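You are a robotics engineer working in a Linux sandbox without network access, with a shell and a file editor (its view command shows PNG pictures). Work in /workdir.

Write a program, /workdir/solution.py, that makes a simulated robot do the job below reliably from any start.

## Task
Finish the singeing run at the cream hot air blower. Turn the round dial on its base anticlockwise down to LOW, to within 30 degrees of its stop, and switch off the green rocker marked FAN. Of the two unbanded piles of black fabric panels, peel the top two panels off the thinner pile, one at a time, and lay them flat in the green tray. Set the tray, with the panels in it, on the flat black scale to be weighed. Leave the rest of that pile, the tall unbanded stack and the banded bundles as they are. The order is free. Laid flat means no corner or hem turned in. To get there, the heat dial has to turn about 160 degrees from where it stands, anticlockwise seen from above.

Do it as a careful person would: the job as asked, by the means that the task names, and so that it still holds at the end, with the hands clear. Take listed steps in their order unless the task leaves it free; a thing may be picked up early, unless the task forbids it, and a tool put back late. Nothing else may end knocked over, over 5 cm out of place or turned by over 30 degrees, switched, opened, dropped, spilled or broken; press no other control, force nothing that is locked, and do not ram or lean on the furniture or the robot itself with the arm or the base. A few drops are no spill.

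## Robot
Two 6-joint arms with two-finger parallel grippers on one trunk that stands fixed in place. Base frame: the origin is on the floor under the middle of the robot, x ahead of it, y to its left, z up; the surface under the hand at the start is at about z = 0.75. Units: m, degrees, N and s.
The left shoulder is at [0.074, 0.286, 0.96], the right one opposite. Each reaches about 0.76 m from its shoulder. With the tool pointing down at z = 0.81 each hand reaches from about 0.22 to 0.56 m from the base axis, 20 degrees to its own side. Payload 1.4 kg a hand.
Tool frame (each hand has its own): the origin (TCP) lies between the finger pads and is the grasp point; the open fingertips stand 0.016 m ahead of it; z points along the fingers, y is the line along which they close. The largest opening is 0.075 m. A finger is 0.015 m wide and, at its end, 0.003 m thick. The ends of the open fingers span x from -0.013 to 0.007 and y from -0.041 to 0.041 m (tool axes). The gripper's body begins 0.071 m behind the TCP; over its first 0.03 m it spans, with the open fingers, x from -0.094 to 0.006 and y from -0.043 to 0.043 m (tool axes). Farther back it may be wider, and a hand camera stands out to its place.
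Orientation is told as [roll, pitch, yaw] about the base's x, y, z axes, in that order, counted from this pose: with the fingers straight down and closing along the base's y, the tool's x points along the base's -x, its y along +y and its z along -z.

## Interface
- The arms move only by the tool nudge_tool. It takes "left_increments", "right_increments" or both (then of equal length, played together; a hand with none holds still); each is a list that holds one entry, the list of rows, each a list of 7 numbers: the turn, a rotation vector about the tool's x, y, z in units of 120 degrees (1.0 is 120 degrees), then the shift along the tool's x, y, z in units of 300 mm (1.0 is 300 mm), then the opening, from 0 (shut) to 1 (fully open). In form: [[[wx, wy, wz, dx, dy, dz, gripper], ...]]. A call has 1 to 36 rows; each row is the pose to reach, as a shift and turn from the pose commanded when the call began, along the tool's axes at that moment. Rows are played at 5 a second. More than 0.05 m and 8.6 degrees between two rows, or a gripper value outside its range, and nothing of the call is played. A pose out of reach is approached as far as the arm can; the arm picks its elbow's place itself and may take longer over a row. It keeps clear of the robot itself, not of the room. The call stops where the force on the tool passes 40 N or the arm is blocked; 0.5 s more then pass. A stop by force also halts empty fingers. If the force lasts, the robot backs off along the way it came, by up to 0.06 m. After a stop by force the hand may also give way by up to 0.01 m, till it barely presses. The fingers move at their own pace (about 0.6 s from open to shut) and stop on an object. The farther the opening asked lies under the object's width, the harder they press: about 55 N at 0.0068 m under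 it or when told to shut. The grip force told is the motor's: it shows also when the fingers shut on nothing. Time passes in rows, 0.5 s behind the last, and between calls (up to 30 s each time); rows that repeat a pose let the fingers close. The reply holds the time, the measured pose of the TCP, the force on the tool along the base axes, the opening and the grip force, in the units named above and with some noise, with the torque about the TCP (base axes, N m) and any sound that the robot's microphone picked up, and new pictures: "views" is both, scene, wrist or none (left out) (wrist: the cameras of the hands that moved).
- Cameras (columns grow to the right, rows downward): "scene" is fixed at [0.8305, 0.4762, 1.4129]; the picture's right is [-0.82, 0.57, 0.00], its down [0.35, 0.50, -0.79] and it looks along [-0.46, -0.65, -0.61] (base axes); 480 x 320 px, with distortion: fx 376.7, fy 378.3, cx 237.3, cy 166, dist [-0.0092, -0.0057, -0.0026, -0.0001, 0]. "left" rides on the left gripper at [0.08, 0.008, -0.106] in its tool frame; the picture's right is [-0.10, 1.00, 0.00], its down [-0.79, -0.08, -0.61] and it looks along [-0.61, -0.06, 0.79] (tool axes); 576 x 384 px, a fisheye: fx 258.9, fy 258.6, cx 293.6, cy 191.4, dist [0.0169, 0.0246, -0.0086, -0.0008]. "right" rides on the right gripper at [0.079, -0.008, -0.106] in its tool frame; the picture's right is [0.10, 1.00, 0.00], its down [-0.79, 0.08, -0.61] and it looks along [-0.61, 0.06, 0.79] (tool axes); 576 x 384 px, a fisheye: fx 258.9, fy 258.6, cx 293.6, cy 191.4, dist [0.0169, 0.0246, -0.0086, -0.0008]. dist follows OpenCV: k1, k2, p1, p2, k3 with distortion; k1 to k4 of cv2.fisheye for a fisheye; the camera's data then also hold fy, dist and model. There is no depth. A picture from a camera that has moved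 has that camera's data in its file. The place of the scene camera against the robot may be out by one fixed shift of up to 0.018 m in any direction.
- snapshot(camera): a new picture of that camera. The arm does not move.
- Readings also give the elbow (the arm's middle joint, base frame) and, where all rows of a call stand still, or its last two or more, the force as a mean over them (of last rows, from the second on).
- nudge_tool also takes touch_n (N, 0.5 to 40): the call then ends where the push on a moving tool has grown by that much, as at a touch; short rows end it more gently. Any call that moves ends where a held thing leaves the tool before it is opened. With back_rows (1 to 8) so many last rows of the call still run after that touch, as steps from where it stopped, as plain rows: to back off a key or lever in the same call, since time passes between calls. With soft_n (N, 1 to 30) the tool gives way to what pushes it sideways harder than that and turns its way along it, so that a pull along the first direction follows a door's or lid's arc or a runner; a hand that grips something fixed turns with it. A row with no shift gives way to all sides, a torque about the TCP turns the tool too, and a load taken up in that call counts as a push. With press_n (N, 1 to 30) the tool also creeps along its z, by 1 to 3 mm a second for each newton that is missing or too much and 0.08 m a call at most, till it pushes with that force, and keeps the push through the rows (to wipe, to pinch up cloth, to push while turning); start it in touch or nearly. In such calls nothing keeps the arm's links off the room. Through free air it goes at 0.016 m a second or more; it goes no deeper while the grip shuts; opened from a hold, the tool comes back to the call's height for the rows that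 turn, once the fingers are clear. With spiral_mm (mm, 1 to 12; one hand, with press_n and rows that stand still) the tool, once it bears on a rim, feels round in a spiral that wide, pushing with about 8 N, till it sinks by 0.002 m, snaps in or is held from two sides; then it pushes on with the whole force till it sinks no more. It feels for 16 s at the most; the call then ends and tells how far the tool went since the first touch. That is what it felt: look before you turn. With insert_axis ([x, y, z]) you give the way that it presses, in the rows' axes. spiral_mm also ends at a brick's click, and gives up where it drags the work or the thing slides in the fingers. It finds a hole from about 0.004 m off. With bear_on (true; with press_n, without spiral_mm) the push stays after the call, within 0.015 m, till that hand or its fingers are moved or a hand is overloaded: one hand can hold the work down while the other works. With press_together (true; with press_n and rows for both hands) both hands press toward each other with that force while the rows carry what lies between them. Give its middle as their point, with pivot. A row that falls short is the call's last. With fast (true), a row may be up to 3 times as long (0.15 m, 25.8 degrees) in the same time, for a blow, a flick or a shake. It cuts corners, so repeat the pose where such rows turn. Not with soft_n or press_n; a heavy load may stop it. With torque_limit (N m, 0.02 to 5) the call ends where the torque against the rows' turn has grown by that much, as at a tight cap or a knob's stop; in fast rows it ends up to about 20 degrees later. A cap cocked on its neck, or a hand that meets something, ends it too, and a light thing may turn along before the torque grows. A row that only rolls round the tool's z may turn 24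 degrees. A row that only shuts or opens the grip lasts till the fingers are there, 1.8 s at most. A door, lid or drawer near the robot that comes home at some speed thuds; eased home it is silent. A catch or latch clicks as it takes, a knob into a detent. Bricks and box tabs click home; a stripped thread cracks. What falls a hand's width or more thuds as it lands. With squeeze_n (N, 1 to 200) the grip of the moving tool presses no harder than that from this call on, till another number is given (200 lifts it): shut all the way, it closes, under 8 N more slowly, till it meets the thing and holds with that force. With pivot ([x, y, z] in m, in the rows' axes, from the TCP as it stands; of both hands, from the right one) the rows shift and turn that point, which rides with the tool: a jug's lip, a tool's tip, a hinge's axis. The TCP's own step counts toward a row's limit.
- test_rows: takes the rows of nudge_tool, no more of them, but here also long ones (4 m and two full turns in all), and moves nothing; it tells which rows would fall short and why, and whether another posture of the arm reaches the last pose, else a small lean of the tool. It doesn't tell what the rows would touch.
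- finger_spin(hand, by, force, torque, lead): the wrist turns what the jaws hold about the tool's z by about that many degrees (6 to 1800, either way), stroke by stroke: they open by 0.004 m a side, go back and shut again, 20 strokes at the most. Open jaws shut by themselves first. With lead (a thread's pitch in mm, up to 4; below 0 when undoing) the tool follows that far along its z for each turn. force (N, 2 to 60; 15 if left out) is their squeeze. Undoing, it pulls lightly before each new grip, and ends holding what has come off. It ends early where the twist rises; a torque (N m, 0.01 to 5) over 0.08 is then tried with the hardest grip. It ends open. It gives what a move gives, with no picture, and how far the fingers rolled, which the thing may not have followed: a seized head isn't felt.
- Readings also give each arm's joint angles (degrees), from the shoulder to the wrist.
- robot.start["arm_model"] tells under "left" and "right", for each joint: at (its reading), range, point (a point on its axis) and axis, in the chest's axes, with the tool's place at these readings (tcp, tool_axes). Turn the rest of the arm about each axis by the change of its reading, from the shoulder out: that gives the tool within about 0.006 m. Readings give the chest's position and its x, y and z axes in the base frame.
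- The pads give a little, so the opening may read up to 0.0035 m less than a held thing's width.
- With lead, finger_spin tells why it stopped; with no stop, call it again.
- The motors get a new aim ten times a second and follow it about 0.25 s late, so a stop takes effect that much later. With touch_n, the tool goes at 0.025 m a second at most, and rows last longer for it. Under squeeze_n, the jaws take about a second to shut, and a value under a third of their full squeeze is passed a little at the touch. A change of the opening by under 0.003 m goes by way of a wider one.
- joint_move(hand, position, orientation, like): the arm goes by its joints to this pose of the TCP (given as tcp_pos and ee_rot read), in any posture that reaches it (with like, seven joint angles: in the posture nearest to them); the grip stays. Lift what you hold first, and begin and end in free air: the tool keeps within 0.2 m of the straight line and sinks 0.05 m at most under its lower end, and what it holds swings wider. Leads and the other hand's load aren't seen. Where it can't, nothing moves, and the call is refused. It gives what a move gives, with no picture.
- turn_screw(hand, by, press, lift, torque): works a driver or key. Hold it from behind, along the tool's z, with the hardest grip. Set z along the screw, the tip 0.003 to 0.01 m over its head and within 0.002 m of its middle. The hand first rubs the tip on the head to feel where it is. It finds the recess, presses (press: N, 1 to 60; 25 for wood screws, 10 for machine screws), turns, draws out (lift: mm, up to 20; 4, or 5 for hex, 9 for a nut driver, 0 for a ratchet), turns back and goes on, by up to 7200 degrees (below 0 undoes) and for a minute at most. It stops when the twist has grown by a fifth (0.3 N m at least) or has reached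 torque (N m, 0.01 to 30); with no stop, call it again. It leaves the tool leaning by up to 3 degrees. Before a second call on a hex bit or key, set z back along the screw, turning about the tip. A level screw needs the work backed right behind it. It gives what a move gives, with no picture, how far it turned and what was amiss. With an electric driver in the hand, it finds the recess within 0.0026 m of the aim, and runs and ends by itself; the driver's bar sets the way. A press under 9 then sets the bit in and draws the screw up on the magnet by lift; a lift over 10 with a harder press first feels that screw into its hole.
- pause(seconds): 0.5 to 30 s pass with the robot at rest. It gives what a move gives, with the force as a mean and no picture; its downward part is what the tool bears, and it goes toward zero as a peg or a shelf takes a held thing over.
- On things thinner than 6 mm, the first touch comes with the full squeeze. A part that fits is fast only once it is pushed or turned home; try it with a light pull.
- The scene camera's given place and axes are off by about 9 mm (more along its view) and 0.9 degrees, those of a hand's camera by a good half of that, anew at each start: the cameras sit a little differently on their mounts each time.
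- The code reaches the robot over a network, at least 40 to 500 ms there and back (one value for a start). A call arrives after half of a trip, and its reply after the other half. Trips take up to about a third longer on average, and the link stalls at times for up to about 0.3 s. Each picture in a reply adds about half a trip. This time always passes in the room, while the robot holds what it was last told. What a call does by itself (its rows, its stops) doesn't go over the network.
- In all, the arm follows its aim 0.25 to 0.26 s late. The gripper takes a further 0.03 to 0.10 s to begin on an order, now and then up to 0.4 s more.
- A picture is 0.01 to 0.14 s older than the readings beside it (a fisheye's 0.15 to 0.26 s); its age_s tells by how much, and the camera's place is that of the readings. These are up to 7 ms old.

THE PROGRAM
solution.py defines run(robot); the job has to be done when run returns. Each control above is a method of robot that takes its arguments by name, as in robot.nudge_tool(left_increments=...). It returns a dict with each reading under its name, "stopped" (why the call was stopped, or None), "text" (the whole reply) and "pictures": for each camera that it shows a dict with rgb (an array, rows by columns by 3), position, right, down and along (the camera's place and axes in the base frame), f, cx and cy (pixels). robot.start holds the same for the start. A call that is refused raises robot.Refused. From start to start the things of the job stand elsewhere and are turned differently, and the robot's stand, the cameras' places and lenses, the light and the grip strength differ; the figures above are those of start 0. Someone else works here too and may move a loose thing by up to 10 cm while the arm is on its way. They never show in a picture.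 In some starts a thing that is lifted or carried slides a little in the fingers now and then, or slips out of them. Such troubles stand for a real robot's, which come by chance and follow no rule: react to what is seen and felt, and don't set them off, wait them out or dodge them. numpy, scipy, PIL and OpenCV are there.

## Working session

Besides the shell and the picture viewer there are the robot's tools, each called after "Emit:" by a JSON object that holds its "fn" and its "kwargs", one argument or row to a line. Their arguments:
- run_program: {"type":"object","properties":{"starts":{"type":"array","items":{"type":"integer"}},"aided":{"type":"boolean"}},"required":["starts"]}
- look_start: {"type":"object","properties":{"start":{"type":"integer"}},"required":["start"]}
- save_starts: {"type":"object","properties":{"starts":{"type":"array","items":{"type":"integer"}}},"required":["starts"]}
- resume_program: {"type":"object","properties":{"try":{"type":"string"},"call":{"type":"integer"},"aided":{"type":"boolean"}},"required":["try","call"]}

Start 0 reads:
time_s: 0.0
left_tcp_pos: [0.2694, 0.0517, 1.0195]
left_ee_rot: [-0.1, -0.5, -0.1]
left_force: [-0.3, 1.1, 0.4]
left_ft_torque: [0.02, -0.01, 0.01]
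left_finger_gap: 0.0748
left_grasp_force: 0.0
left_joint angles: [44.6, 19.0, 0.0, 73.2, 87.4, 90.3, 44.5]
left_elbow: [0.1326, 0.2282, 1.21]
right_tcp_pos: [0.2844, -0.2734, 1.0185]
right_ee_rot: [0.5, -0.3, -0.1]
right_force: [-0.3, -1.4, 0.8]
right_ft_torque: [-0.02, 0.01, 0.0]
right_finger_gap: 0.0748
right_grasp_force: 0.1
right_joint angles: [5.4, -0.3, 0.0, 96.1, 83.9, 89.6, 5.5]
right_elbow: [0.0744, -0.2974, 1.2258]
chest position: [0.0, -0.0002, 0.96]
chest axes: [[1.0, -0.0002, 0.0], [0.0002, 1.0, 0.0], [0.0, 0.0, 1.0]]
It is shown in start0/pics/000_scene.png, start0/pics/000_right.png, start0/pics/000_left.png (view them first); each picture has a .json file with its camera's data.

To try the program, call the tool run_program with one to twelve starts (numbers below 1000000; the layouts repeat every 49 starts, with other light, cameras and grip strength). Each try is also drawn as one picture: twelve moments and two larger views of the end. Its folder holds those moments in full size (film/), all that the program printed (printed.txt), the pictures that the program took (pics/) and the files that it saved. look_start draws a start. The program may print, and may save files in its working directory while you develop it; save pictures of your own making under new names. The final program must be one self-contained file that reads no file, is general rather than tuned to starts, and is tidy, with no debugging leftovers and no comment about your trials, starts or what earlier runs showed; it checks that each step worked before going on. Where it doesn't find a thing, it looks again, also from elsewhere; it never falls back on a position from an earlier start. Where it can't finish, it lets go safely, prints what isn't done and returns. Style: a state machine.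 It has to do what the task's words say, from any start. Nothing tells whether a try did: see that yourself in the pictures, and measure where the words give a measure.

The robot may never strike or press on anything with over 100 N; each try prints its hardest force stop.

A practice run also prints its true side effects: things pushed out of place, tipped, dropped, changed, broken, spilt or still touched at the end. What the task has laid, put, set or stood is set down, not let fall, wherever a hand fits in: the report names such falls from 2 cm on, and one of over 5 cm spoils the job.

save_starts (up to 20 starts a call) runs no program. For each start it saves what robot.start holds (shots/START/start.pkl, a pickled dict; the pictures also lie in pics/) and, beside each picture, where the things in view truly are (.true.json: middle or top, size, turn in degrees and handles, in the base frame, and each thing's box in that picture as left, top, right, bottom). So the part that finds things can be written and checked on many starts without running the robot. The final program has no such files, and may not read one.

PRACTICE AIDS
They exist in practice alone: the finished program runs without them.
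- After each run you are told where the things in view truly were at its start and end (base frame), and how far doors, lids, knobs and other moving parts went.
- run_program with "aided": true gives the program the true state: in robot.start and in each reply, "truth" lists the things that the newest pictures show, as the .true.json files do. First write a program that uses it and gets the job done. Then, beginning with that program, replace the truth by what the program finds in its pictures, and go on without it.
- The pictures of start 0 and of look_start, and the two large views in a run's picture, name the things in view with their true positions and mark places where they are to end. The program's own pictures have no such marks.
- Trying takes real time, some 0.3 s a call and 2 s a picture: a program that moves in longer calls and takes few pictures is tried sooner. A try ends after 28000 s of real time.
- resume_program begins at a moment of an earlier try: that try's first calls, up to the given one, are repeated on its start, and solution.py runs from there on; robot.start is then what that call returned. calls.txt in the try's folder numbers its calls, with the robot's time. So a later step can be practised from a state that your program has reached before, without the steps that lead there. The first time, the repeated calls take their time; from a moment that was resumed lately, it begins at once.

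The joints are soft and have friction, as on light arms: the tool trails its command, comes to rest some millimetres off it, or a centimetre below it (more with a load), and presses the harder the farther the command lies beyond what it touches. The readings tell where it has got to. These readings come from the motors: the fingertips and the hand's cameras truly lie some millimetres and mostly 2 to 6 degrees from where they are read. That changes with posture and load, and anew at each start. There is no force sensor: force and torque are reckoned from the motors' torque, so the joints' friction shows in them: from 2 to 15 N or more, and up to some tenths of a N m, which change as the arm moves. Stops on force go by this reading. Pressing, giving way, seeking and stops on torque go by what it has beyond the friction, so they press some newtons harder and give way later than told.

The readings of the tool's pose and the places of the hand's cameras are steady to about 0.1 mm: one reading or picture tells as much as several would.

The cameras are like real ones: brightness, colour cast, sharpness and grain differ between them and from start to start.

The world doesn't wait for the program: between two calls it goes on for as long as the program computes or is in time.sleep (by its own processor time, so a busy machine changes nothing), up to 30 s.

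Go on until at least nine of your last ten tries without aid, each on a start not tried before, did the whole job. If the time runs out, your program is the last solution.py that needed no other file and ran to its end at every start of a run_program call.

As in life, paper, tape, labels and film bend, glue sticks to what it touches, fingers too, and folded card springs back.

```bash
cd /workdir; ls -laR . | head -50; cat start0/pics/*.json; nproc; free -g; python3 -c "import cv2, scipy, numpy; print(cv2.__version__, scipy.__version__, numpy.__version__)"
```

```text
.:
total 16
drwxr-xr-x  4 agent agent 4096 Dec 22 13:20 .
drwxr-xr-x 22 root  root  4096 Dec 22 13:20 ..
drwxr-xr-x  2 agent agent 4096 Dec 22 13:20 pics
drwxr-xr-x  3 agent agent 4096 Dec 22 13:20 start0

./pics:
total 8
drwxr-xr-x 2 agent agent 4096 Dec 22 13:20 .
drwxr-xr-x 4 agent agent 4096 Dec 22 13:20 ..

./start0:
total 12
drwxr-xr-x 3 agent agent 4096 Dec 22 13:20 .
drwxr-xr-x 4 agent agent 4096 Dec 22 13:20 ..
drwxr-xr-x 2 agent agent 4096 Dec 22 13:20 pics

./start0/pics:
total 872
drwxr-xr-x 2 agent agent   4096 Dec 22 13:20 .
drwxr-xr-x 3 agent agent   4096 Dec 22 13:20 ..
-rw-r--r-- 1 agent agent    276 Jan  1  1970 000_left.json
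-rw-r--r-- 1 agent agent 307515 Jan  1  1970 000_left.png
-rw-r--r-- 1 agent agent    275 Jan  1  1970 000_right.json
-rw-r--r-- 1 agent agent 310292 Jan  1  1970 000_right.png
-rw-r--r-- 1 agent agent    278 Jan  1  1970 000_scene.json
-rw-r--r-- 1 agent agent 247199 Jan  1  1970 000_scene.png
{"position": [0.1888, 0.0589, 1.1252], "right": [0.0995, 0.995, -0.0009], "down": [0.7811, -0.0776, 0.6196], "along": [0.6165, -0.0622, -0.7849], "f": 258.9, "cx": 293.6, "cy": 191.4, "fy": 258.6, "dist": [0.0169, 0.0246, -0.0086, -0.0008], "model": "fisheye", "age_s": 0.196}{"position": [0.204, -0.2815, 1.1254], "right": [-0.0961, 0.9953, 0.0068], "down": [0.7839, 0.0714, 0.6168], "along": [0.6135, 0.0646, -0.7871], "f": 258.9, "cx": 293.6, "cy": 191.4, "fy": 258.6, "dist": [0.0169, 0.0246, -0.0086, -0.0008], "model": "fisheye", "age_s": 0.235}{"position": [0.8305, 0.4762, 1.4129], "right": [-0.8187, 0.5743, 0.0], "down": [0.3498, 0.4987, -0.793], "along": [-0.4554, -0.6492, -0.6092], "f": 376.7, "cx": 237.3, "cy": 166.0, "fy": 378.3, "dist": [-0.0092, -0.0057, -0.0026, -0.0001, 0], "model": "radial", "age_s": 0.051}2
               total        used        free      shared  buff/cache   available
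Mem:               3           0           3           0           0           3
Swap:              0           0           0
4.12.0 1.16.1 2.3.5
```

View /workdir/start0/pics/000_scene.png

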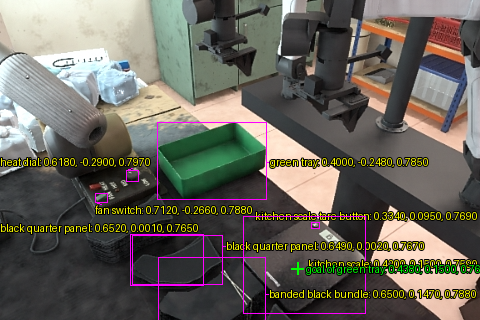

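View /workdir/start0/pics/000_right.png

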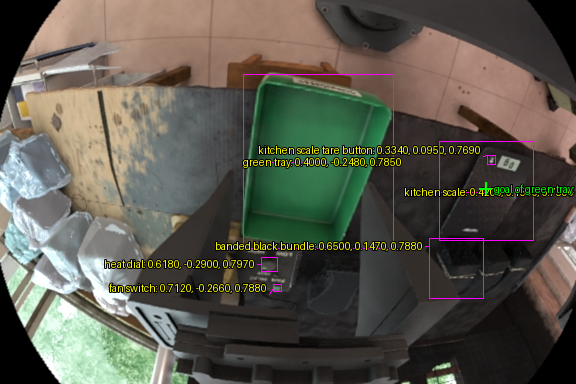

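View /workdir/start0/pics/000_left.png

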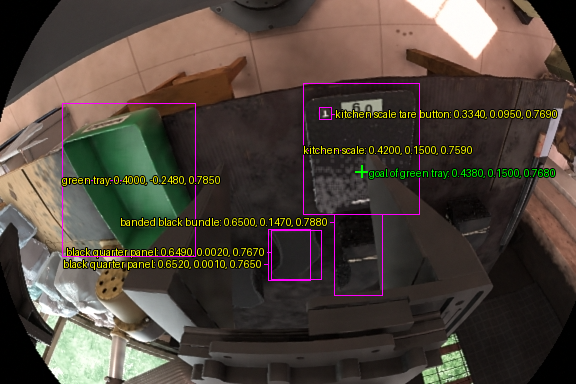

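Emit:
{"fn": "save_starts", "kwargs": {
  "starts": [0,1,2,3,4,5,6,7,8,9,10,11,12,13,14,15,16,17,18,19]
}}

```text
shots/0: start.pkl, pics/000_scene.true.json, pics/000_right.true.json, pics/000_left.true.json
shots/1: start.pkl, pics/000_scene.true.json, pics/000_right.true.json, pics/000_left.true.json
shots/2: start.pkl, pics/000_scene.true.json, pics/000_right.true.json, pics/000_left.true.json
shots/3: start.pkl, pics/000_scene.true.json, pics/000_right.true.json, pics/000_left.true.json
shots/4: start.pkl, pics/000_scene.true.json, pics/000_right.true.json, pics/000_left.true.json
shots/5: start.pkl, pics/000_scene.true.json, pics/000_right.true.json, pics/000_left.true.json
shots/6: start.pkl, pics/000_scene.true.json, pics/000_right.true.json, pics/000_left.true.json
shots/7: start.pkl, pics/000_scene.true.json, pics/000_right.true.json, pics/000_left.true.json
shots/8: start.pkl, pics/000_scene.true.json, pics/000_right.true.json, pics/000_left.true.json
shots/9: start.pkl, pics/000_scene.true.json, pics/000_right.true.json, pics/000_left.true.json
shots/10: start.pkl, pics/000_scene.true.json, pics/000_right.true.json, pics/000_left.true.json
shots/11: start.pkl, pics/000_scene.true.json, pics/000_right.true.json, pics/000_left.true.json
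shots/12: start.pkl, pics/000_scene.true.json, pics/000_right.true.json, pics/000_left.true.json
shots/13: start.pkl, pics/000_scene.true.json, pics/000_right.true.json, pics/000_left.true.json
shots/14: start.pkl, pics/000_scene.true.json, pics/000_right.true.json, pics/000_left.true.json
shots/15: start.pkl, pics/000_scene.true.json, pics/000_right.true.json, pics/000_left.true.json
shots/16: start.pkl, pics/000_scene.true.json, pics/000_right.true.json, pics/000_left.true.json
shots/17: start.pkl, pics/000_scene.true.json, pics/000_right.true.json, pics/000_left.true.json
shots/18: start.pkl, pics/000_scene.true.json, pics/000_right.true.json, pics/000_left.true.json
shots/19: start.pkl, pics/000_scene.true.json, pics/000_right.true.json, pics/000_left.true.json
```

```bash
cd /workdir; ls shots/0/pics; for c in scene right left; do cat shots/0/pics/000_$c.true.json; echo; done; python3 -c "
import pickle
d=pickle.load(open('shots/0/start.pkl','rb'))
for k,v in d.items():
    if k!='pictures': print(k,':',v)
for k,v in d['pictures'].items():
    print(k,{a:(b if a!='rgb' else b.shape) for a,b in v.items()})
"
```

```text
000_left.json
000_left.png
000_left.true.json
000_right.json
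000_right.png
000_right.true.json
000_scene.json
000_scene.png
000_scene.true.json
{"time_s": 0.0, "things": [{"name": "heat dial", "centre": [0.618, -0.29, 0.797], "handles": [[0.618, -0.29, 0.801]], "moves": "turns", "axis": [0.0, 0.0, -1.0], "pivot": [0.618, -0.29, 0.785], "now": 60.0, "shut_open": [-110.0, 110.0], "box": [126, 170, 138, 181]}, {"name": "black quarter panel", "centre": [0.649, 0.002, 0.767], "corners": [[0.709, 0.016, 0.767], [0.569, 0.055, 0.767], [0.557, -0.028, 0.767], [0.728, -0.049, 0.767]], "top_z": 0.767, "own_corners": [[0.569, 0.055, 0.767], [0.557, -0.028, 0.767], [0.728, -0.049, 0.767], [0.709, 0.016, 0.767]], "lies_open": 1.0, "box": [132, 235, 222, 284]}, {"name": "done tray", "top": [0.4, -0.248, 0.754], "size": [0.254, 0.164], "yaw": -4.0}, {"name": "black quarter panel", "centre": [0.652, 0.001, 0.765], "corners": [[0.711, 0.021, 0.765], [0.568, 0.046, 0.765], [0.564, -0.038, 0.765], [0.737, -0.042, 0.765]], "top_z": 0.765, "own_corners": [[0.568, 0.046, 0.765], [0.564, -0.038, 0.765], [0.737, -0.042, 0.765], [0.711, 0.021, 0.765]], "lies_open": 1.0, "box": [130, 234, 203, 285]}, {"name": "green tray", "centre": [0.4, -0.248, 0.785], "size": [0.26, 0.17, 0.07], "yaw": -4.0, "tilt": 0, "foot_top_z": [0.75, 0.82], "box": [157, 122, 266, 199]}, {"name": "kitchen scale pan", "top": [0.438, 0.15, 0.768], "size": [0.146, 0.14], "yaw": -90.0}, {"name": "fan switch", "centre": [0.712, -0.266, 0.788], "handles": [[0.721, -0.266, 0.791]], "moves": "turns", "axis": [0.0, 1.0, 0.0], "pivot": [0.712, -0.266, 0.786], "now": 12.0, "shut_open": [-12.0, 12.0], "box": [95, 193, 107, 202]}, {"name": "kitchen scale tare button", "centre": [0.334, 0.095, 0.769], "handles": [[0.334, 0.095, 0.771]], "moves": "slides", "axis": [0.0, 0.0, -1.0], "now": -0.0, "shut_open":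 [0.0, 0.002], "box": [311, 222, 319, 228]}, {"name": "kitchen scale", "centre": [0.42, 0.15, 0.759], "size": [0.17, 0.22, 0.018], "yaw": -90.0, "tilt": 0, "foot_top_z": [0.75, 0.768], "box": [243, 216, 365, 313]}, {"name": "banded black bundle", "centre": [0.65, 0.147, 0.788], "size": [0.11, 0.173, 0.077], "yaw": -90.0, "tilt": 0, "foot_top_z": [0.75, 0.827], "box": [158, 257, 265, 333]}]}
{"time_s": 0.0, "things": [{"name": "heat dial", "centre": [0.618, -0.29, 0.797], "handles": [[0.618, -0.29, 0.801]], "moves": "turns", "axis": [0.0, 0.0, -1.0], "pivot": [0.618, -0.29, 0.785], "now": 60.0, "shut_open": [-110.0, 110.0], "box": [261, 257, 277, 271]}, {"name": "black quarter panel", "centre": [0.649, 0.002, 0.767], "corners": [[0.709, 0.016, 0.767], [0.569, 0.055, 0.767], [0.557, -0.028, 0.767], [0.728, -0.049, 0.767]], "top_z": 0.767, "own_corners": [[0.569, 0.055, 0.767], [0.557, -0.028, 0.767], [0.728, -0.049, 0.767], [0.709, 0.016, 0.767]], "lies_open": 1.0}, {"name": "done tray", "top": [0.4, -0.248, 0.754], "size": [0.254, 0.164], "yaw": -4.0}, {"name": "black quarter panel", "centre": [0.652, 0.001, 0.765], "corners": [[0.711, 0.021, 0.765], [0.568, 0.046, 0.765], [0.564, -0.038, 0.765], [0.737, -0.042, 0.765]], "top_z": 0.765, "own_corners": [[0.568, 0.046, 0.765], [0.564, -0.038, 0.765], [0.737, -0.042, 0.765], [0.711, 0.021, 0.765]], "lies_open": 1.0}, {"name": "green tray", "centre": [0.4, -0.248, 0.785], "size": [0.26, 0.17, 0.07], "yaw": -4.0, "tilt": 0, "foot_top_z": [0.75, 0.82], "box": [243, 74, 393, 248]}, {"name": "kitchen scale pan", "top": [0.438, 0.15, 0.768], "size": [0.146, 0.14], "yaw": -90.0}, {"name": "fan switch", "centre": [0.712, -0.266, 0.788], "handles": [[0.721, -0.266, 0.791]], "moves": "turns", "axis": [0.0, 1.0, 0.0], "pivot": [0.712,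 -0.266, 0.786], "now": 12.0, "shut_open": [-12.0, 12.0], "box": [273, 284, 281, 291]}, {"name": "kitchen scale tare button", "centre": [0.334, 0.095, 0.769], "handles": [[0.334, 0.095, 0.771]], "moves": "slides", "axis": [0.0, 0.0, -1.0], "now": -0.0, "shut_open": [0.0, 0.002], "box": [487, 155, 495, 164]}, {"name": "kitchen scale", "centre": [0.42, 0.15, 0.759], "size": [0.17, 0.22, 0.018], "yaw": -90.0, "tilt": 0, "foot_top_z": [0.75, 0.768], "box": [439, 141, 533, 240]}, {"name": "banded black bundle", "centre": [0.65, 0.147, 0.788], "size": [0.11, 0.173, 0.077], "yaw": -90.0, "tilt": 0, "foot_top_z": [0.75, 0.827], "box": [429, 238, 483, 298]}]}
{"time_s": 0.0, "things": [{"name": "heat dial", "centre": [0.618, -0.29, 0.797], "handles": [[0.618, -0.29, 0.801]], "moves": "turns", "axis": [0.0, 0.0, -1.0], "pivot": [0.618, -0.29, 0.785], "now": 60.0, "shut_open": [-110.0, 110.0]}, {"name": "black quarter panel", "centre": [0.649, 0.002, 0.767], "corners": [[0.709, 0.016, 0.767], [0.569, 0.055, 0.767], [0.557, -0.028, 0.767], [0.728, -0.049, 0.767]], "top_z": 0.767, "own_corners": [[0.569, 0.055, 0.767], [0.557, -0.028, 0.767], [0.728, -0.049, 0.767], [0.709, 0.016, 0.767]], "lies_open": 1.0, "box": [271, 230, 321, 279]}, {"name": "done tray", "top": [0.4, -0.248, 0.754], "size": [0.254, 0.164], "yaw": -4.0}, {"name": "black quarter panel", "centre": [0.652, 0.001, 0.765], "corners": [[0.711, 0.021, 0.765], [0.568, 0.046, 0.765], [0.564, -0.038, 0.765], [0.737, -0.042, 0.765]], "top_z": 0.765, "own_corners": [[0.568, 0.046, 0.765], [0.564, -0.038, 0.765], [0.737, -0.042, 0.765], [0.711, 0.021, 0.765]], "lies_open": 1.0, "box": [268, 229, 310, 280]}, {"name": "green tray", "centre": [0.4, -0.248, 0.785], "size": [0.26, 0.17, 0.07], "yaw": -4.0, "tilt": 0, "foot_top_z":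 [0.75, 0.82], "box": [62, 103, 195, 256]}, {"name": "kitchen scale pan", "top": [0.438, 0.15, 0.768], "size": [0.146, 0.14], "yaw": -90.0}, {"name": "fan switch", "centre": [0.712, -0.266, 0.788], "handles": [[0.721, -0.266, 0.791]], "moves": "turns", "axis": [0.0, 1.0, 0.0], "pivot": [0.712, -0.266, 0.786], "now": 12.0, "shut_open": [-12.0, 12.0]}, {"name": "kitchen scale tare button", "centre": [0.334, 0.095, 0.769], "handles": [[0.334, 0.095, 0.771]], "moves": "slides", "axis": [0.0, 0.0, -1.0], "now": -0.0, "shut_open": [0.0, 0.002], "box": [319, 107, 331, 119]}, {"name": "kitchen scale", "centre": [0.42, 0.15, 0.759], "size": [0.17, 0.22, 0.018], "yaw": -90.0, "tilt": 0, "foot_top_z": [0.75, 0.768], "box": [303, 83, 419, 214]}, {"name": "banded black bundle", "centre": [0.65, 0.147, 0.788], "size": [0.11, 0.173, 0.077], "yaw": -90.0, "tilt": 0, "foot_top_z": [0.75, 0.827], "box": [334, 214, 382, 295]}]}
stopped : None
text : time_s: 0.0
left_tcp_pos: [0.2694, 0.0517, 1.0195]
left_ee_rot: [-0.1, -0.5, -0.1]
left_force: [-0.3, 1.1, 0.4]
left_ft_torque: [0.02, -0.01, 0.01]
left_finger_gap: 0.0748
left_grasp_force: 0.0
left_joint angles: [44.6, 19.0, 0.0, 73.2, 87.4, 90.3, 44.5]
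left_elbow: [0.1326, 0.2282, 1.21]
right_tcp_pos: [0.2844, -0.2734, 1.0185]
right_ee_rot: [0.5, -0.3, -0.1]
right_force: [-0.3, -1.4, 0.8]
right_ft_torque: [-0.02, 0.01, 0.0]
right_finger_gap: 0.0748
right_grasp_force: 0.1
right_joint angles: [5.4, -0.3, 0.0, 96.1, 83.9, 89.6, 5.5]
right_elbow: [0.0744, -0.2974, 1.2258]
chest position: [0.0, -0.0002, 0.96]
chest axes: [[1.0, -0.0002, 0.0], [0.0002, 1.0, 0.0], [0.0, 0.0, 1.0]]
time_s : 0.0
left_tcp_pos : [0.2694, 0.0517, 1.0195]
left_ee_rot : [-0.1, -0.5, -0.1]
left_force : [-0.3, 1.1, 0.4]
left_ft_torque : [0.02, -0.01, 0.01]
left_finger_gap : 0.0748
left_grasp_force : 0.0
left_joint angles : [44.6, 19.0, 0.0, 73.2, 87.4, 90.3, 44.5]
left_elbow : [0.1326, 0.2282, 1.21]
right_tcp_pos : [0.2844, -0.2734, 1.0185]
right_ee_rot : [0.5, -0.3, -0.1]
right_force : [-0.3, -1.4, 0.8]
right_ft_torque : [-0.02, 0.01, 0.0]
right_finger_gap : 0.0748
right_grasp_force : 0.1
right_joint angles : [5.4, -0.3, 0.0, 96.1, 83.9, 89.6, 5.5]
right_elbow : [0.0744, -0.2974, 1.2258]
chest position : [0.0, -0.0002, 0.96]
chest axes : [[1.0, -0.0002, 0.0], [0.0002, 1.0, 0.0], [0.0, 0.0, 1.0]]
arm_model : {'left': {'at': [44.6, 18.95, 0.0, 73.25, 87.37, 90.33, 44.47], 'range': [[-148.0, 173.0], [-88.0, 118.0], [0.0, 0.0], [2.0, 175.0], [-88.0, 88.0], [2.0, 178.0], [-118.0, 118.0]], 'point': [[0.06, 0.3, -0.0409], [0.0742, 0.2859, 0.0], [0.0742, 0.2859, 0.0], [0.1353, 0.2257, 0.2497], [0.3112, 0.0522, 0.3002], [0.3398, 0.0241, 0.2265], [0.312, 0.0518, 0.1909]], 'axis': [[0.0, 0.0, -1.0], [0.7021, 0.7121, 0.0], [0.0, 0.0, 0.0], [0.7021, 0.7121, 0.0], [0.7021, 0.7121, 0.0], [0.712, -0.7021, 0.0075], [-0.0094, 0.0012, 1.0]], 'slides': [False, False, False, False, False, False, False], 'tcp': [0.2692, 0.0518, 0.0595], 'tool_axes': [[-1.0, 0.0023, -0.0094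], [0.0023, 1.0, -0.0012], [0.0094, -0.0012, -1.0]]}, 'right': {'at': [5.39, -0.31, 0.0, 96.07, 83.89, 89.57, 5.51], 'range': [[-148.0, 173.0], [-88.0, 118.0], [0.0, 0.0], [2.0, 175.0], [-88.0, 88.0], [2.0, 178.0], [-118.0, 118.0]], 'point': [[0.06, -0.3, -0.0409], [0.0799, -0.2981, 0.0], [0.0799, -0.2981, 0.0], [0.0785, -0.2982, 0.264], [0.3272, -0.2747, 0.2991], [0.3669, -0.271, 0.2253], [0.3278, -0.2744, 0.1898]], 'axis': [[0.0, 0.0, 1.0], [-0.094, 0.9956, 0.0], [0.0, 0.0, 0.0], [-0.094, 0.9956, 0.0], [-0.094, 0.9956, 0.0], [-0.9956, -0.094, -0.006], [0.0052, 0.0081, -1.0]], 'slides': [False, False, False, False, False, False, False], 'tcp': [0.2845, -0.2733, 0.0586], 'tool_axes': [[-1.0, 0.0021, -0.0052], [0.002, 1.0, 0.0081], [0.0052, 0.0081, -1.0]]}}
scene {'position': array([0.8305, 0.4762, 1.4129]), 'right': array([-0.8187,  0.5743,  0.    ]), 'down': array([ 0.3498,  0.4987, -0.793 ]), 'along': array([-0.4554, -0.6492, -0.6092]), 'f': 376.7, 'cx': 237.3, 'cy': 166.0, 'fy': 378.3, 'dist': array([-0.0092, -0.0057, -0.0026, -0.0001,  0.    ]), 'model': 'radial', 'age_s': 0.051, 'rgb': (320, 480, 3)}
right {'position': array([ 0.204 , -0.2815,  1.1254]), 'right': array([-0.0961,  0.9953,  0.0068]), 'down': array([0.7839, 0.0714, 0.6168]), 'along': array([ 0.6135,  0.0646, -0.7871]), 'f': 258.9, 'cx': 293.6, 'cy': 191.4, 'fy': 258.6, 'dist': array([ 0.0169,  0.0246, -0.0086, -0.0008]), 'model': 'fisheye', 'age_s': 0.235, 'rgb': (384, 576, 3)}
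left {'position': array([0.1888, 0.0589, 1.1252]), 'right': array([ 9.95e-02,  9.95e-01, -9.00e-04]), 'down': array([ 0.7811, -0.0776,  0.6196]), 'along': array([ 0.6165, -0.0622, -0.7849]), 'f': 258.9, 'cx': 293.6, 'cy': 191.4, 'fy': 258.6, 'dist': array([ 0.0169,  0.0246, -0.0086, -0.0008]), 'model': 'fisheye', 'age_s': 0.196, 'rgb': (384, 576, 3)}
```

Emit:
{"fn": "save_starts", "kwargs": {
  "starts": [20,21,22,23,24,25,26,27,28,29,30,31,32,33,34,35,36,37,38,39]
}}

```text
shots/20: start.pkl, pics/000_scene.true.json, pics/000_right.true.json, pics/000_left.true.json
shots/21: start.pkl, pics/000_scene.true.json, pics/000_right.true.json, pics/000_left.true.json
shots/22: start.pkl, pics/000_scene.true.json, pics/000_right.true.json, pics/000_left.true.json
shots/23: start.pkl, pics/000_scene.true.json, pics/000_right.true.json, pics/000_left.true.json
shots/24: start.pkl, pics/000_scene.true.json, pics/000_right.true.json, pics/000_left.true.json
shots/25: start.pkl, pics/000_scene.true.json, pics/000_right.true.json, pics/000_left.true.json
shots/26: start.pkl, pics/000_scene.true.json, pics/000_right.true.json, pics/000_left.true.json
shots/27: start.pkl, pics/000_scene.true.json, pics/000_right.true.json, pics/000_left.true.json
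shots/28: start.pkl, pics/000_scene.true.json, pics/000_right.true.json, pics/000_left.true.json
shots/29: start.pkl, pics/000_scene.true.json, pics/000_right.true.json, pics/000_left.true.json
shots/30: start.pkl, pics/000_scene.true.json, pics/000_right.true.json, pics/000_left.true.json
shots/31: start.pkl, pics/000_scene.true.json, pics/000_right.true.json, pics/000_left.true.json
shots/32: start.pkl, pics/000_scene.true.json, pics/000_right.true.json, pics/000_left.true.json
shots/33: start.pkl, pics/000_scene.true.json, pics/000_right.true.json, pics/000_left.true.json
shots/34: start.pkl, pics/000_scene.true.json, pics/000_right.true.json, pics/000_left.true.json
shots/35: start.pkl, pics/000_scene.true.json, pics/000_right.true.json, pics/000_left.true.json
shots/36: start.pkl, pics/000_scene.true.json, pics/000_right.true.json, pics/000_left.true.json
shots/37: start.pkl, pics/000_scene.true.json, pics/000_right.true.json, pics/000_left.true.json
shots/38: start.pkl, pics/000_scene.true.json, pics/000_right.true.json, pics/000_left.true.json
shots/39: start.pkl, pics/000_scene.true.json, pics/000_right.true.json, pics/000_left.true.json
```

Emit:
{"fn": "save_starts", "kwargs": {
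  "starts": [40,41,42,43,44,45,46,47,48,49,50,51,52,53,54,55,56,57,58,59]
}}

```text
shots/40: start.pkl, pics/000_scene.true.json, pics/000_right.true.json, pics/000_left.true.json
shots/41: start.pkl, pics/000_scene.true.json, pics/000_right.true.json, pics/000_left.true.json
shots/42: start.pkl, pics/000_scene.true.json, pics/000_right.true.json, pics/000_left.true.json
shots/43: start.pkl, pics/000_scene.true.json, pics/000_right.true.json, pics/000_left.true.json
shots/44: start.pkl, pics/000_scene.true.json, pics/000_right.true.json, pics/000_left.true.json
shots/45: start.pkl, pics/000_scene.true.json, pics/000_right.true.json, pics/000_left.true.json
shots/46: start.pkl, pics/000_scene.true.json, pics/000_right.true.json, pics/000_left.true.json
shots/47: start.pkl, pics/000_scene.true.json, pics/000_right.true.json, pics/000_left.true.json
shots/48: start.pkl, pics/000_scene.true.json, pics/000_right.true.json, pics/000_left.true.json
shots/49: start.pkl, pics/000_scene.true.json, pics/000_right.true.json, pics/000_left.true.json
shots/50: start.pkl, pics/000_scene.true.json, pics/000_right.true.json, pics/000_left.true.json
shots/51: start.pkl, pics/000_scene.true.json, pics/000_right.true.json, pics/000_left.true.json
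shots/52: start.pkl, pics/000_scene.true.json, pics/000_right.true.json, pics/000_left.true.json
shots/53: start.pkl, pics/000_scene.true.json, pics/000_right.true.json, pics/000_left.true.json
shots/54: start.pkl, pics/000_scene.true.json, pics/000_right.true.json, pics/000_left.true.json
shots/55: start.pkl, pics/000_scene.true.json, pics/000_right.true.json, pics/000_left.true.json
shots/56: start.pkl, pics/000_scene.true.json, pics/000_right.true.json, pics/000_left.true.json
shots/57: start.pkl, pics/000_scene.true.json, pics/000_right.true.json, pics/000_left.true.json
shots/58: start.pkl, pics/000_scene.true.json, pics/000_right.true.json, pics/000_left.true.json
shots/59: start.pkl, pics/000_scene.true.json, pics/000_right.true.json, pics/000_left.true.json
```

```bash
cd /workdir; mkdir -p dev view; cat > dev/mont.py <<'E'
import cv2,sys,numpy as np
def mont(ims,cols,out,scale=1):
    h=max(i.shape[0] for i in ims);w=max(i.shape[1] for i in ims)
    rows=(len(ims)+cols-1)//cols
    M=np.zeros((rows*h,cols*w,3),np.uint8)
    for k,i in enumerate(ims):
        if i.ndim==2:i=np.dstack([i]*3)
        M[k//cols*h:k//cols*h+i.shape[0],k%cols*w:k%cols*w+i.shape[1]]=i
    if scale!=1:M=cv2.resize(M,None,fx=scale,fy=scale,interpolation=cv2.INTER_CUBIC if scale>1 else cv2.INTER_AREA)
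    cv2.imwrite(out,M)
def gam(i,g=0.6):
    return (255*(i/255.)**g).astype(np.uint8)
def lab(i,t):
    i=i.copy();cv2.putText(i,str(t),(4,16),0,0.55,(0,255,255),2);return i
E
python3 -c "
import sys;sys.path.insert(0,'dev')
from mont import *
mont([lab(cv2.imread(f'shots/{s}/pics/000_scene.png'),s) for s in range(12)],4,'view/a.png')
mont([gam(cv2.imread(f'shots/0/pics/000_scene.png'))],1,'view/b.png',3)
"
```

```text
(no output)
```

View /workdir/view/a.png

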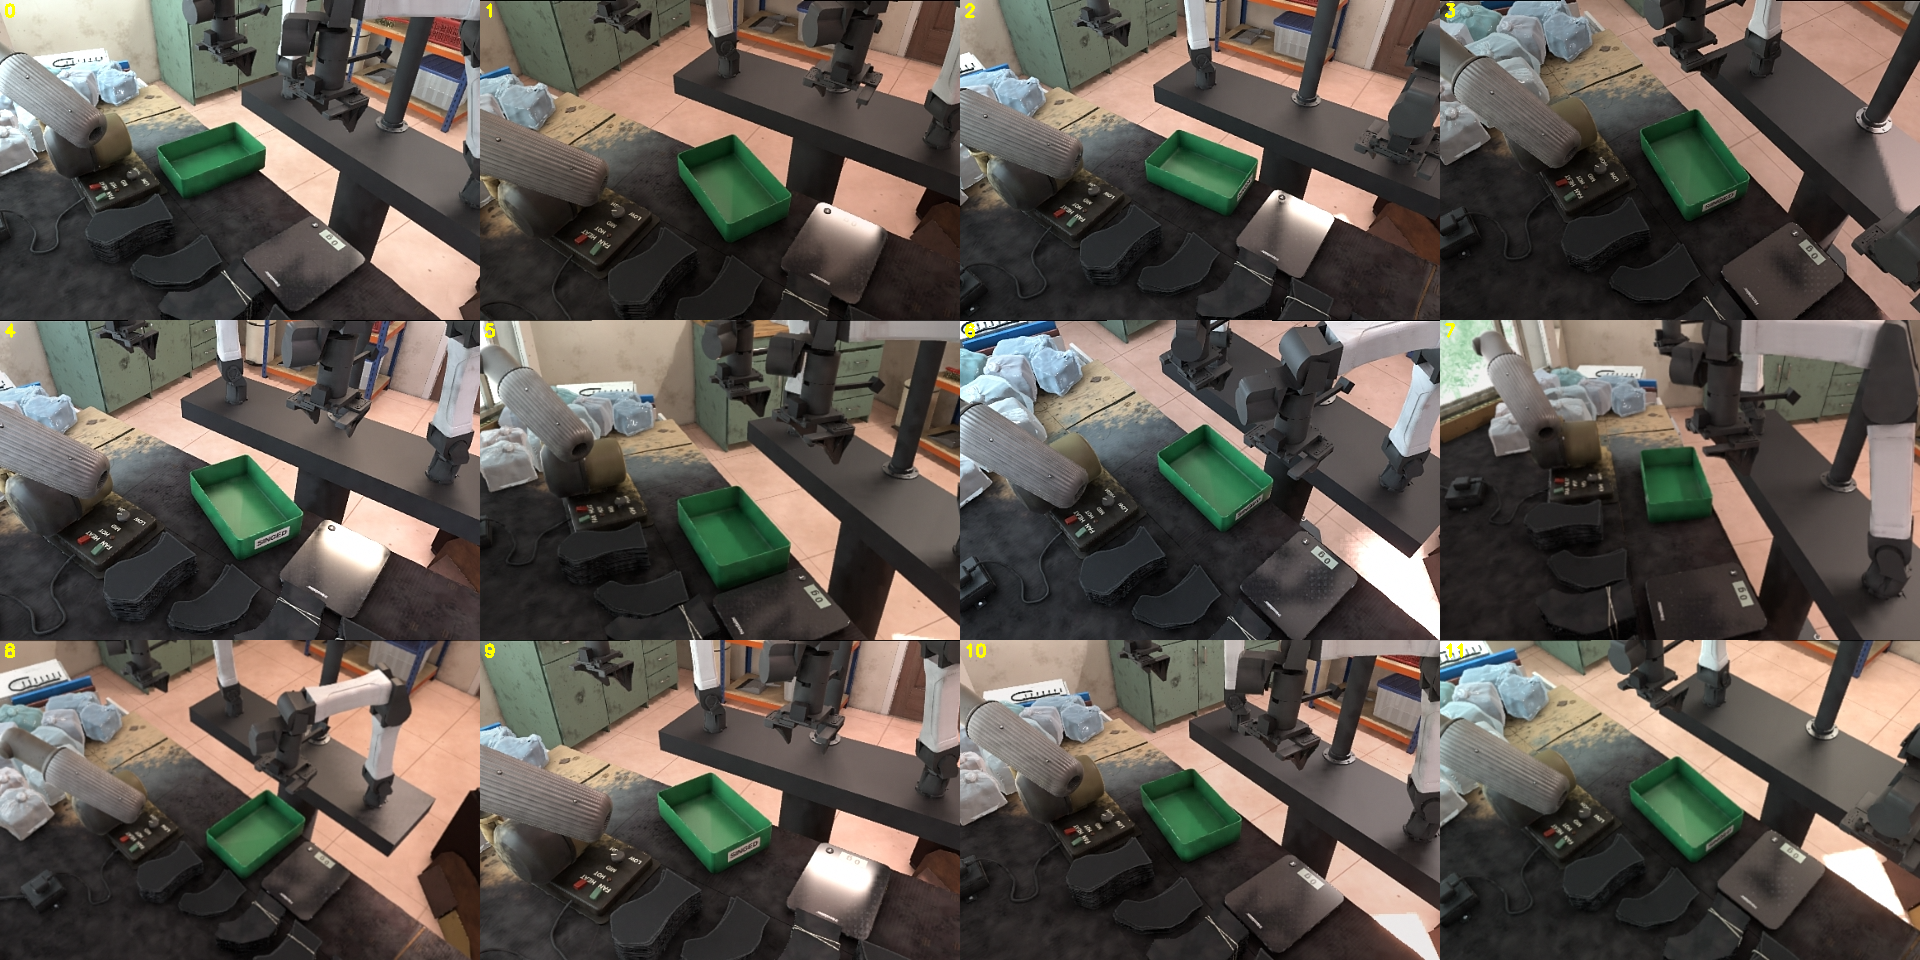

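View /workdir/view/b.png

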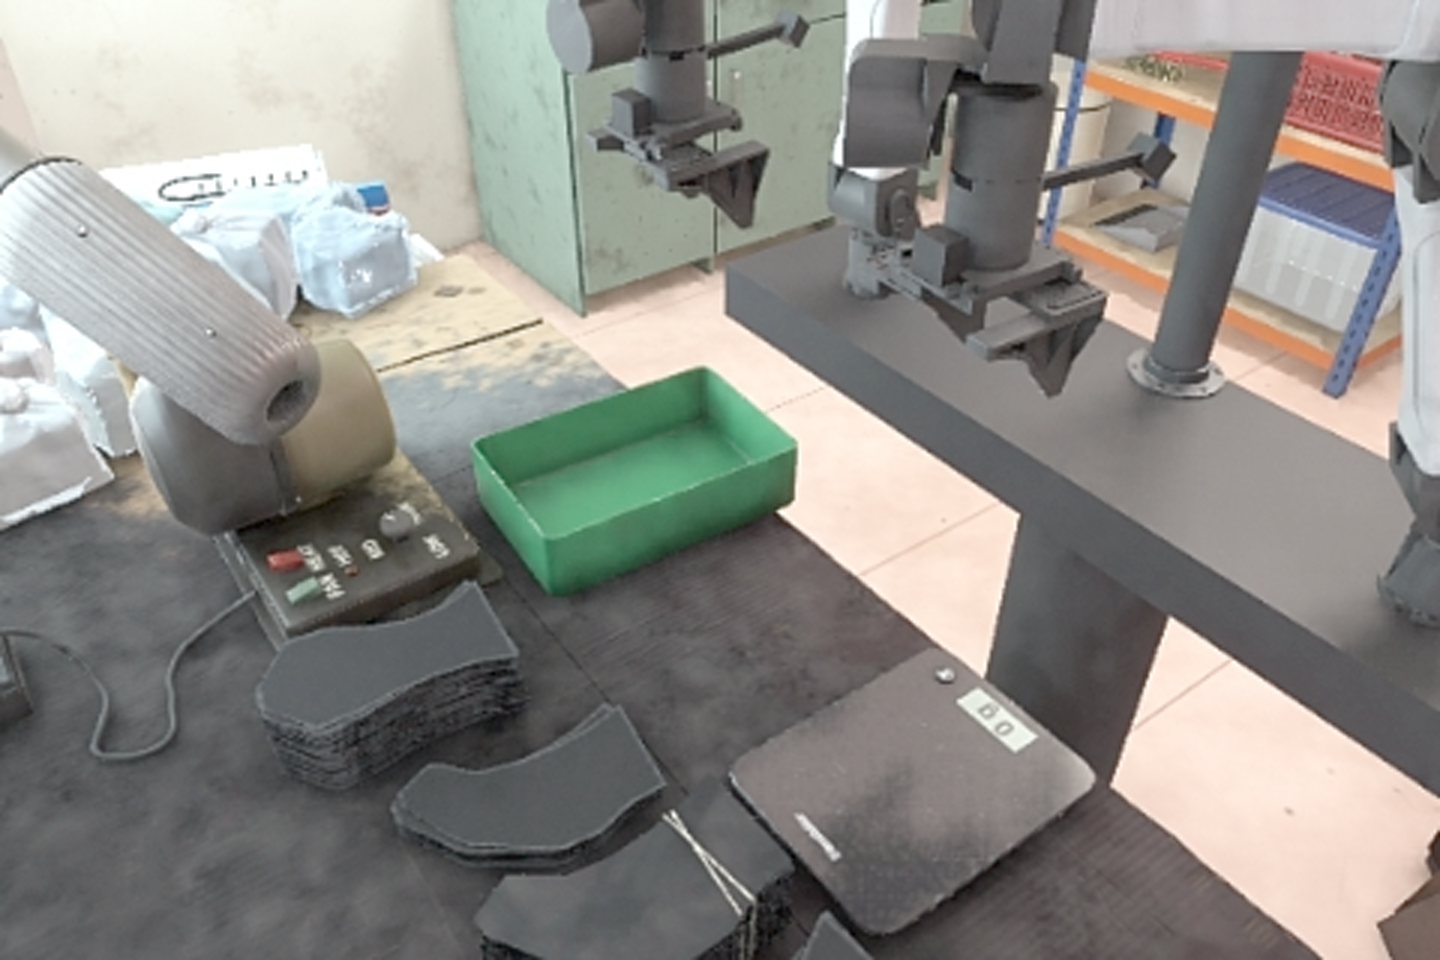

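```bash
cd /workdir; cat > dev/tab.py <<'E'
import json,pickle,numpy as np
def truth(s):
    T={}
    for c in ['scene','right','left']:
        seen={}
        for t in json.load(open(f'/workdir/shots/{s}/pics/000_{c}.true.json'))['things']:
            seen.setdefault(t['name'],[]).append(t)
        for k,v in seen.items():
            if len(v)>len(T.get(k,[])):T[k]=v
    return T
if __name__=='__main__':
  names=set()
  for s in range(52):
    T=truth(s);names|=set(T)
    d=pickle.load(open(f'shots/{s}/start.pkl','rb'))
    g=lambda n,k,i=0:T[n][i].get(k) if n in T else None
    print(s,'dial',g('heat dial','centre'),g('heat dial','now'),'fan',g('fan switch','centre')[:2],g('fan switch','axis')[0],'tray',g('green tray','centre')[:2],g('green tray','yaw'),'sc',g('kitchen scale','centre')[:2],g('kitchen scale','yaw'),'pan',g('black quarter panel','centre'),'bun',g('banded black bundle','centre'))
  print(names)
E
python3 dev/tab.py | tr -d ' ' | sed 's/0\./ ./g'
```

```text
0dial[ .618,- .29, .797]6 .0fan[ .712,- .266] .0tray[ .4,- .248]-4.0sc[ .42, .15]-9 .0pan[ .649, .002, .767]bun[ .65, .147, .788]
1dial[ .618,- .24, .797]6 .0fan[ .712,- .216] .0tray[ .395,- .081]62.0sc[ .42, .2]-9 .0pan[ .649, .052, .767]bunNone
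2dial[ .568,- .29, .797]6 .0fan[ .662,- .266] .0tray[ .335,- .123]-85.0sc[ .37, .15]-9 .0pan[ .599, .002, .767]bunNone
3dial[ .568,- .29, .797]6 .0fan[ .662,- .266] .0tray[ .365,- .191]-97.0sc[ .37, .15]-9 .0pan[ .599, .002, .767]bunNone
4dial[ .568,- .24, .797]6 .0fan[ .662,- .216] .0tray[ .354,- .059]-115.0sc[ .37, .2]-9 .0pan[ .599, .052, .767]bun[ .6, .197, .788]
5dial[ .618,- .24, .797]6 .0fan[ .712,- .216] .0tray[ .414,- .033]89.0sc[ .42, .2]-9 .0pan[ .649, .052, .767]bunNone
6dial[ .568,- .14, .797]6 .0fan[ .663,- .116] .0tray[ .318,- .033]-92.0sc[ .37, .3]-9 .0pan[ .599, .152, .767]bun[ .599, .297, .788]
7dial[ .568,- .24, .797]6 .0fan[ .662,- .216] .0tray[ .342,- .192]86.0sc[ .37, .2]-9 .0pan[ .599, .052, .767]bun[ .6, .197, .788]
8dial[ .568,- .14, .797]6 .0fan[ .662,- .116] .0tray[ .363, .095]-3.0sc[ .37, .3]-9 .0pan[ .599, .152, .767]bun[ .6, .297, .788]
9dial[ .568,- .24, .797]6 .0fan[ .662,- .216] .0tray[ .343,- .137]-115.0sc[ .37, .2]-9 .0pan[ .599, .052, .767]bunNone
10dial[ .568,- .24, .797]6 .0fan[ .662,- .216] .0tray[ .379,- .14]82.0sc[ .37, .2]-9 .0pan[ .599, .052, .767]bun[ .6, .197, .788]
11dial[ .568,- .29, .797]6 .0fan[ .662,- .266] .0tray[ .37,- .129]-96.0sc[ .37, .15]-9 .0pan[ .599, .002, .767]bunNone
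12dial[ .568,- .24, .797]6 .0fan[ .662,- .216] .0tray[ .365,- .085]76.0sc[ .37, .2]-9 .0pan[ .599, .052, .767]bun[ .6, .197, .788]
13dial[ .568,- .19, .797]6 .0fan[ .662,- .166] .0tray[ .363,- .014]-177.0sc[ .37, .25]-9 .0pan[ .599, .102, .767]bunNone
14dial[ .568,- .29, .797]6 .0fan[ .662,- .266] .0tray[ .374,- .253]-94.0sc[ .37, .15]-9 .0pan[ .599, .002, .767]bunNoneTraceback (most recent call last):
  File "/workdir/dev/tab.py", line 17, in <module>
    print(s,'dial',g('heat dial','centre'),g('heat dial','now'),'fan',g('fan switch','centre')[:2],g('fan switch','axis')[0],'tray',g('green tray','centre')[:2],g('green tray','yaw'),'sc',g('kitchen scale','centre')[:2],g('kitchen scale','yaw'),'pan',g('black quarter panel','centre'),'bun',g('banded black bundle','centre'))
                                                                                                                                                                                            ~~~~~~~~~~~~~~~~~~~~~~~~~~~^^^^
TypeError: 'NoneType' object is not subscriptable
```

```bash
cd /workdir; cat > dev/tab2.py <<'E'
from tab import *
names=set()
for s in range(52):
    T=truth(s);names|=set(T)
    d=pickle.load(open(f'/workdir/shots/{s}/start.pkl','rb'))
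    g=lambda n,k,i=0:T[n][i].get(k) if n in T else None
    o=np.array(g('kitchen scale','centre')[:2]) if 'kitchen scale' in T else np.array(g('heat dial','centre')[:2])-[.198,-.44]
    r=lambda n,i=0:None if n not in T else tuple(int(round(v)) for v in (np.array(g(n,'centre',i)[:2])-o)*1000)
    print(s,(o*1000).round().astype(int),'D',r('heat dial'),g('heat dial','now'),'F',r('fan switch'),'P',r('black quarter panel'),'T',r('green tray'),g('green tray','yaw'),'cam',d['pictures']['scene']['position'].round(2))
print(names)
E
cd dev; python3 tab2.py | sed 's/, /,/g'
```

```text
0 [420 150] D (198,-440) 60.0 F (292,-416) P (229,-148) T (-20,-398) -4.0 cam [0.83 0.48 1.41]
1 [420 200] D (198,-440) 60.0 F (292,-416) P (229,-148) T (-25,-281) 62.0 cam [1.   0.27 1.48]
2 [370 150] D (198,-440) 60.0 F (292,-416) P (229,-148) T (-35,-273) -85.0 cam [0.94 0.3  1.49]
3 [370 150] D (198,-440) 60.0 F (292,-416) P (229,-148) T (-5,-341) -97.0 cam [0.78 0.33 1.63]
4 [370 200] D (198,-440) 60.0 F (292,-416) P (229,-148) T (-16,-259) -115.0 cam [0.94 0.34 1.44]
5 [420 200] D (198,-440) 60.0 F (292,-416) P (229,-148) T (-6,-233) 89.0 cam [0.77 0.67 1.4 ]
6 [370 300] D (198,-440) 60.0 F (293,-416) P (229,-148) T (-52,-333) -92.0 cam [0.78 0.43 1.62]
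7 [370 200] D (198,-440) 60.0 F (292,-416) P (229,-148) T (-28,-392) 86.0 cam [0.53 0.61 1.4 ]
8 [370 300] D (198,-440) 60.0 F (292,-416) P (229,-148) T (-7,-205) -3.0 cam [0.97 0.6  1.84]
9 [370 200] D (198,-440) 60.0 F (292,-416) P (229,-148) T (-27,-337) -115.0 cam [0.98 0.28 1.44]
10 [370 200] D (198,-440) 60.0 F (292,-416) P (229,-148) T (9,-340) 82.0 cam [0.79 0.49 1.45]
11 [370 150] D (198,-440) 60.0 F (292,-416) P (229,-148) T (0,-279) -96.0 cam [0.85 0.33 1.62]
12 [370 200] D (198,-440) 60.0 F (292,-416) P (229,-148) T (-5,-285) 76.0 cam [0.68 0.54 1.44]
13 [370 250] D (198,-440) 60.0 F (292,-416) P (229,-148) T (-7,-264) -177.0 cam [0.97 0.35 1.46]
14 [370 150] D (198,-440) 60.0 F (292,-416) P (229,-148) T (4,-403) -94.0 cam [0.87 0.21 1.58]
15 [ 105 -131] D (198,-440) 60.0 F (281,-490) P (426,-255) T (211,-148) -26.0 cam [ 1.12 -0.31  1.96]
16 [370 250] D (198,-440) 60.0 F (292,-416) P (229,-148) T (-15,-361) 62.0 cam [0.91 0.33 1.53]
17 [370 300] D (198,-440) 60.0 F (293,-416) P (229,-148) T (-16,-312) 100.0 cam [ 0.42 -0.65  1.59]
18 [370 200] D (198,-440) 60.0 F (292,-416) P (229,-148) T (-13,-362) 111.0 cam [ 0.44 -0.76  1.52]
19 [420 200] D (198,-440) 60.0 F (292,-416) P (229,-148) T (15,-410) -93.0 cam [0.37 0.53 1.53]
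20 [370 150] D (198,-440) 60.0 F (292,-416) P (229,-148) T (-9,-310) 80.0 cam [ 0.44 -0.72  1.58]
21 [370 200] D (198,-440) 60.0 F (292,-416) P (229,-148) T (-7,-398) 85.0 cam [0.8  0.8  1.66]
22 [420 250] D (198,-440) 60.0 F (292,-416) P (229,-148) T (-23,-212) 2.0 cam [0.92 0.33 1.55]
23 [370 200] D (198,-440) 60.0 F (292,-416) P (229,-148) T (-26,-262) -84.0 cam [0.73 0.51 1.44]
24 [420 250] D (198,-440) 60.0 F (292,-416) P (229,-148) T (-29,-260) 85.0 cam [ 0.34 -0.65  1.58]
25 [370 200] D (198,-440) 60.0 F (292,-416) P (229,-148) T (-20,-367) -110.0 cam [0.81 0.46 1.45]
26 [370 150] D (198,-440) 60.0 F (292,-416) P (229,-148) T (-23,-283) 120.0 cam [0.5  0.6  1.51]
27 [420 200] D (198,-440) 60.0 F (292,-416) P (229,-148) T (-34,-348) -88.0 cam [0.31 0.69 1.38]
28 [420 200] D (198,-440) 60.0 F (292,-416) P (229,-148) T (-6,-347) -88.0 cam [0.49 0.59 1.51]
29 [370 250] D (198,-440) 60.0 F (293,-416) P (229,-148) T (-14,-353) -99.0 cam [0.59 0.57 1.5 ]
30 [156 438] D (451,-171) 60.0 F (501,-87) P (266,57) T (222,-244) -24.0 cam [-0.44  1.01  1.56]
31 [370 250] D (198,-440) 60.0 F (292,-416) P (229,-148) T (-4,-236) -96.0 cam [0.46 0.61 1.48]
32 [420 150] D (198,-440) 60.0 F (292,-416) P (229,-148) T (-38,-386) 104.0 cam [0.94 0.2  1.59]
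33 [370 250] D (198,-440) 60.0 F (292,-416) P (229,-148) T (-23,-423) -104.0 cam [0.6  0.51 1.55]
34 [370 150] D (198,-440) 60.0 F (292,-416) P (229,-148) T (-14,-232) 9.0 cam [0.73 0.51 1.4 ]
35 [370 200] D (198,-440) 60.0 F (292,-416) P (229,-148) T (-10,-381) 103.0 cam [0.52 0.67 1.36]
36 [370 200] D (198,-440) 60.0 F (292,-416) P (229,-148) T (-9,-299) 89.0 cam [0.74 0.44 1.52]
37 [370 200] D (198,-440) 60.0 F (292,-416) P (229,-148) T (-46,-386) -97.0 cam [0.85 0.2  1.6 ]
38 [370 250] D (198,-440) 60.0 F (292,-416) P (229,-148) T (-29,-244) -77.0 cam [0.86 0.52 1.38]
39 [420 200] D (198,-440) 60.0 F (292,-416) P (229,-148) T (-11,-247) -103.0 cam [0.58 0.6  1.42]
40 [370 150] D (198,-440) 60.0 F (292,-416) P (229,-148) T (-17,-302) -114.0 cam [0.59 0.47 1.53]
41 [370 200] D (198,-440) 60.0 F (292,-416) P (229,-148) T (-32,-347) 84.0 cam [0.86 0.29 1.58]
42 [420 200] D (198,-440) 60.0 F (292,-416) P (229,-148) T (3,-232) -4.0 cam [0.43 0.81 1.75]
43 [370 300] D (198,-440) 60.0 F (292,-416) P (229,-148) T (-3,-252) -88.0 cam [0.8  0.6  1.42]
44 [370 200] D (198,-440) 60.0 F (292,-416) P (229,-148) T (7,-321) 88.0 cam [0.81 0.73 1.74]
45 [370 200] D (198,-440) 60.0 F (292,-416) P (229,-148) T (-34,-260) 81.0 cam [0.94 0.21 1.53]
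46 [370 250] D (198,-440) 60.0 F (292,-416) P (229,-148) T (-24,-376) -68.0 cam [0.8  0.55 1.44]
47 [370 250] D (198,-440) 60.0 F (293,-416) P (229,-148) T (-32,-230) 91.0 cam [0.96 0.61 1.78]
48 [370 200] D (198,-440) 60.0 F (292,-416) P (229,-148) T (-22,-306) 79.0 cam [0.83 0.57 1.85]
49 [420 150] D (198,-440) 60.0 F (292,-416) P (229,-148) T (-20,-398) -4.0 cam [0.83 0.49 1.39]
50 [420 200] D (198,-440) 60.0 F (292,-416) P (229,-148) T (-25,-281) 62.0 cam [0.47 0.58 1.46]
51 [370 150] D (198,-440) 60.0 F (292,-416) P (229,-148) T (-35,-273) -85.0 cam [0.76 0.32 1.57]
{'bag of panels','heat dial','empty plastic bag','black collar panel','banded black panel','done tray','kitchen scale','white rubber band','blower head','heater switch','hot air blower','kitchen scale tare button','rubber band','green tray','fan switch','kitchen scale pan','banded black bundle','black quarter panel'}
```

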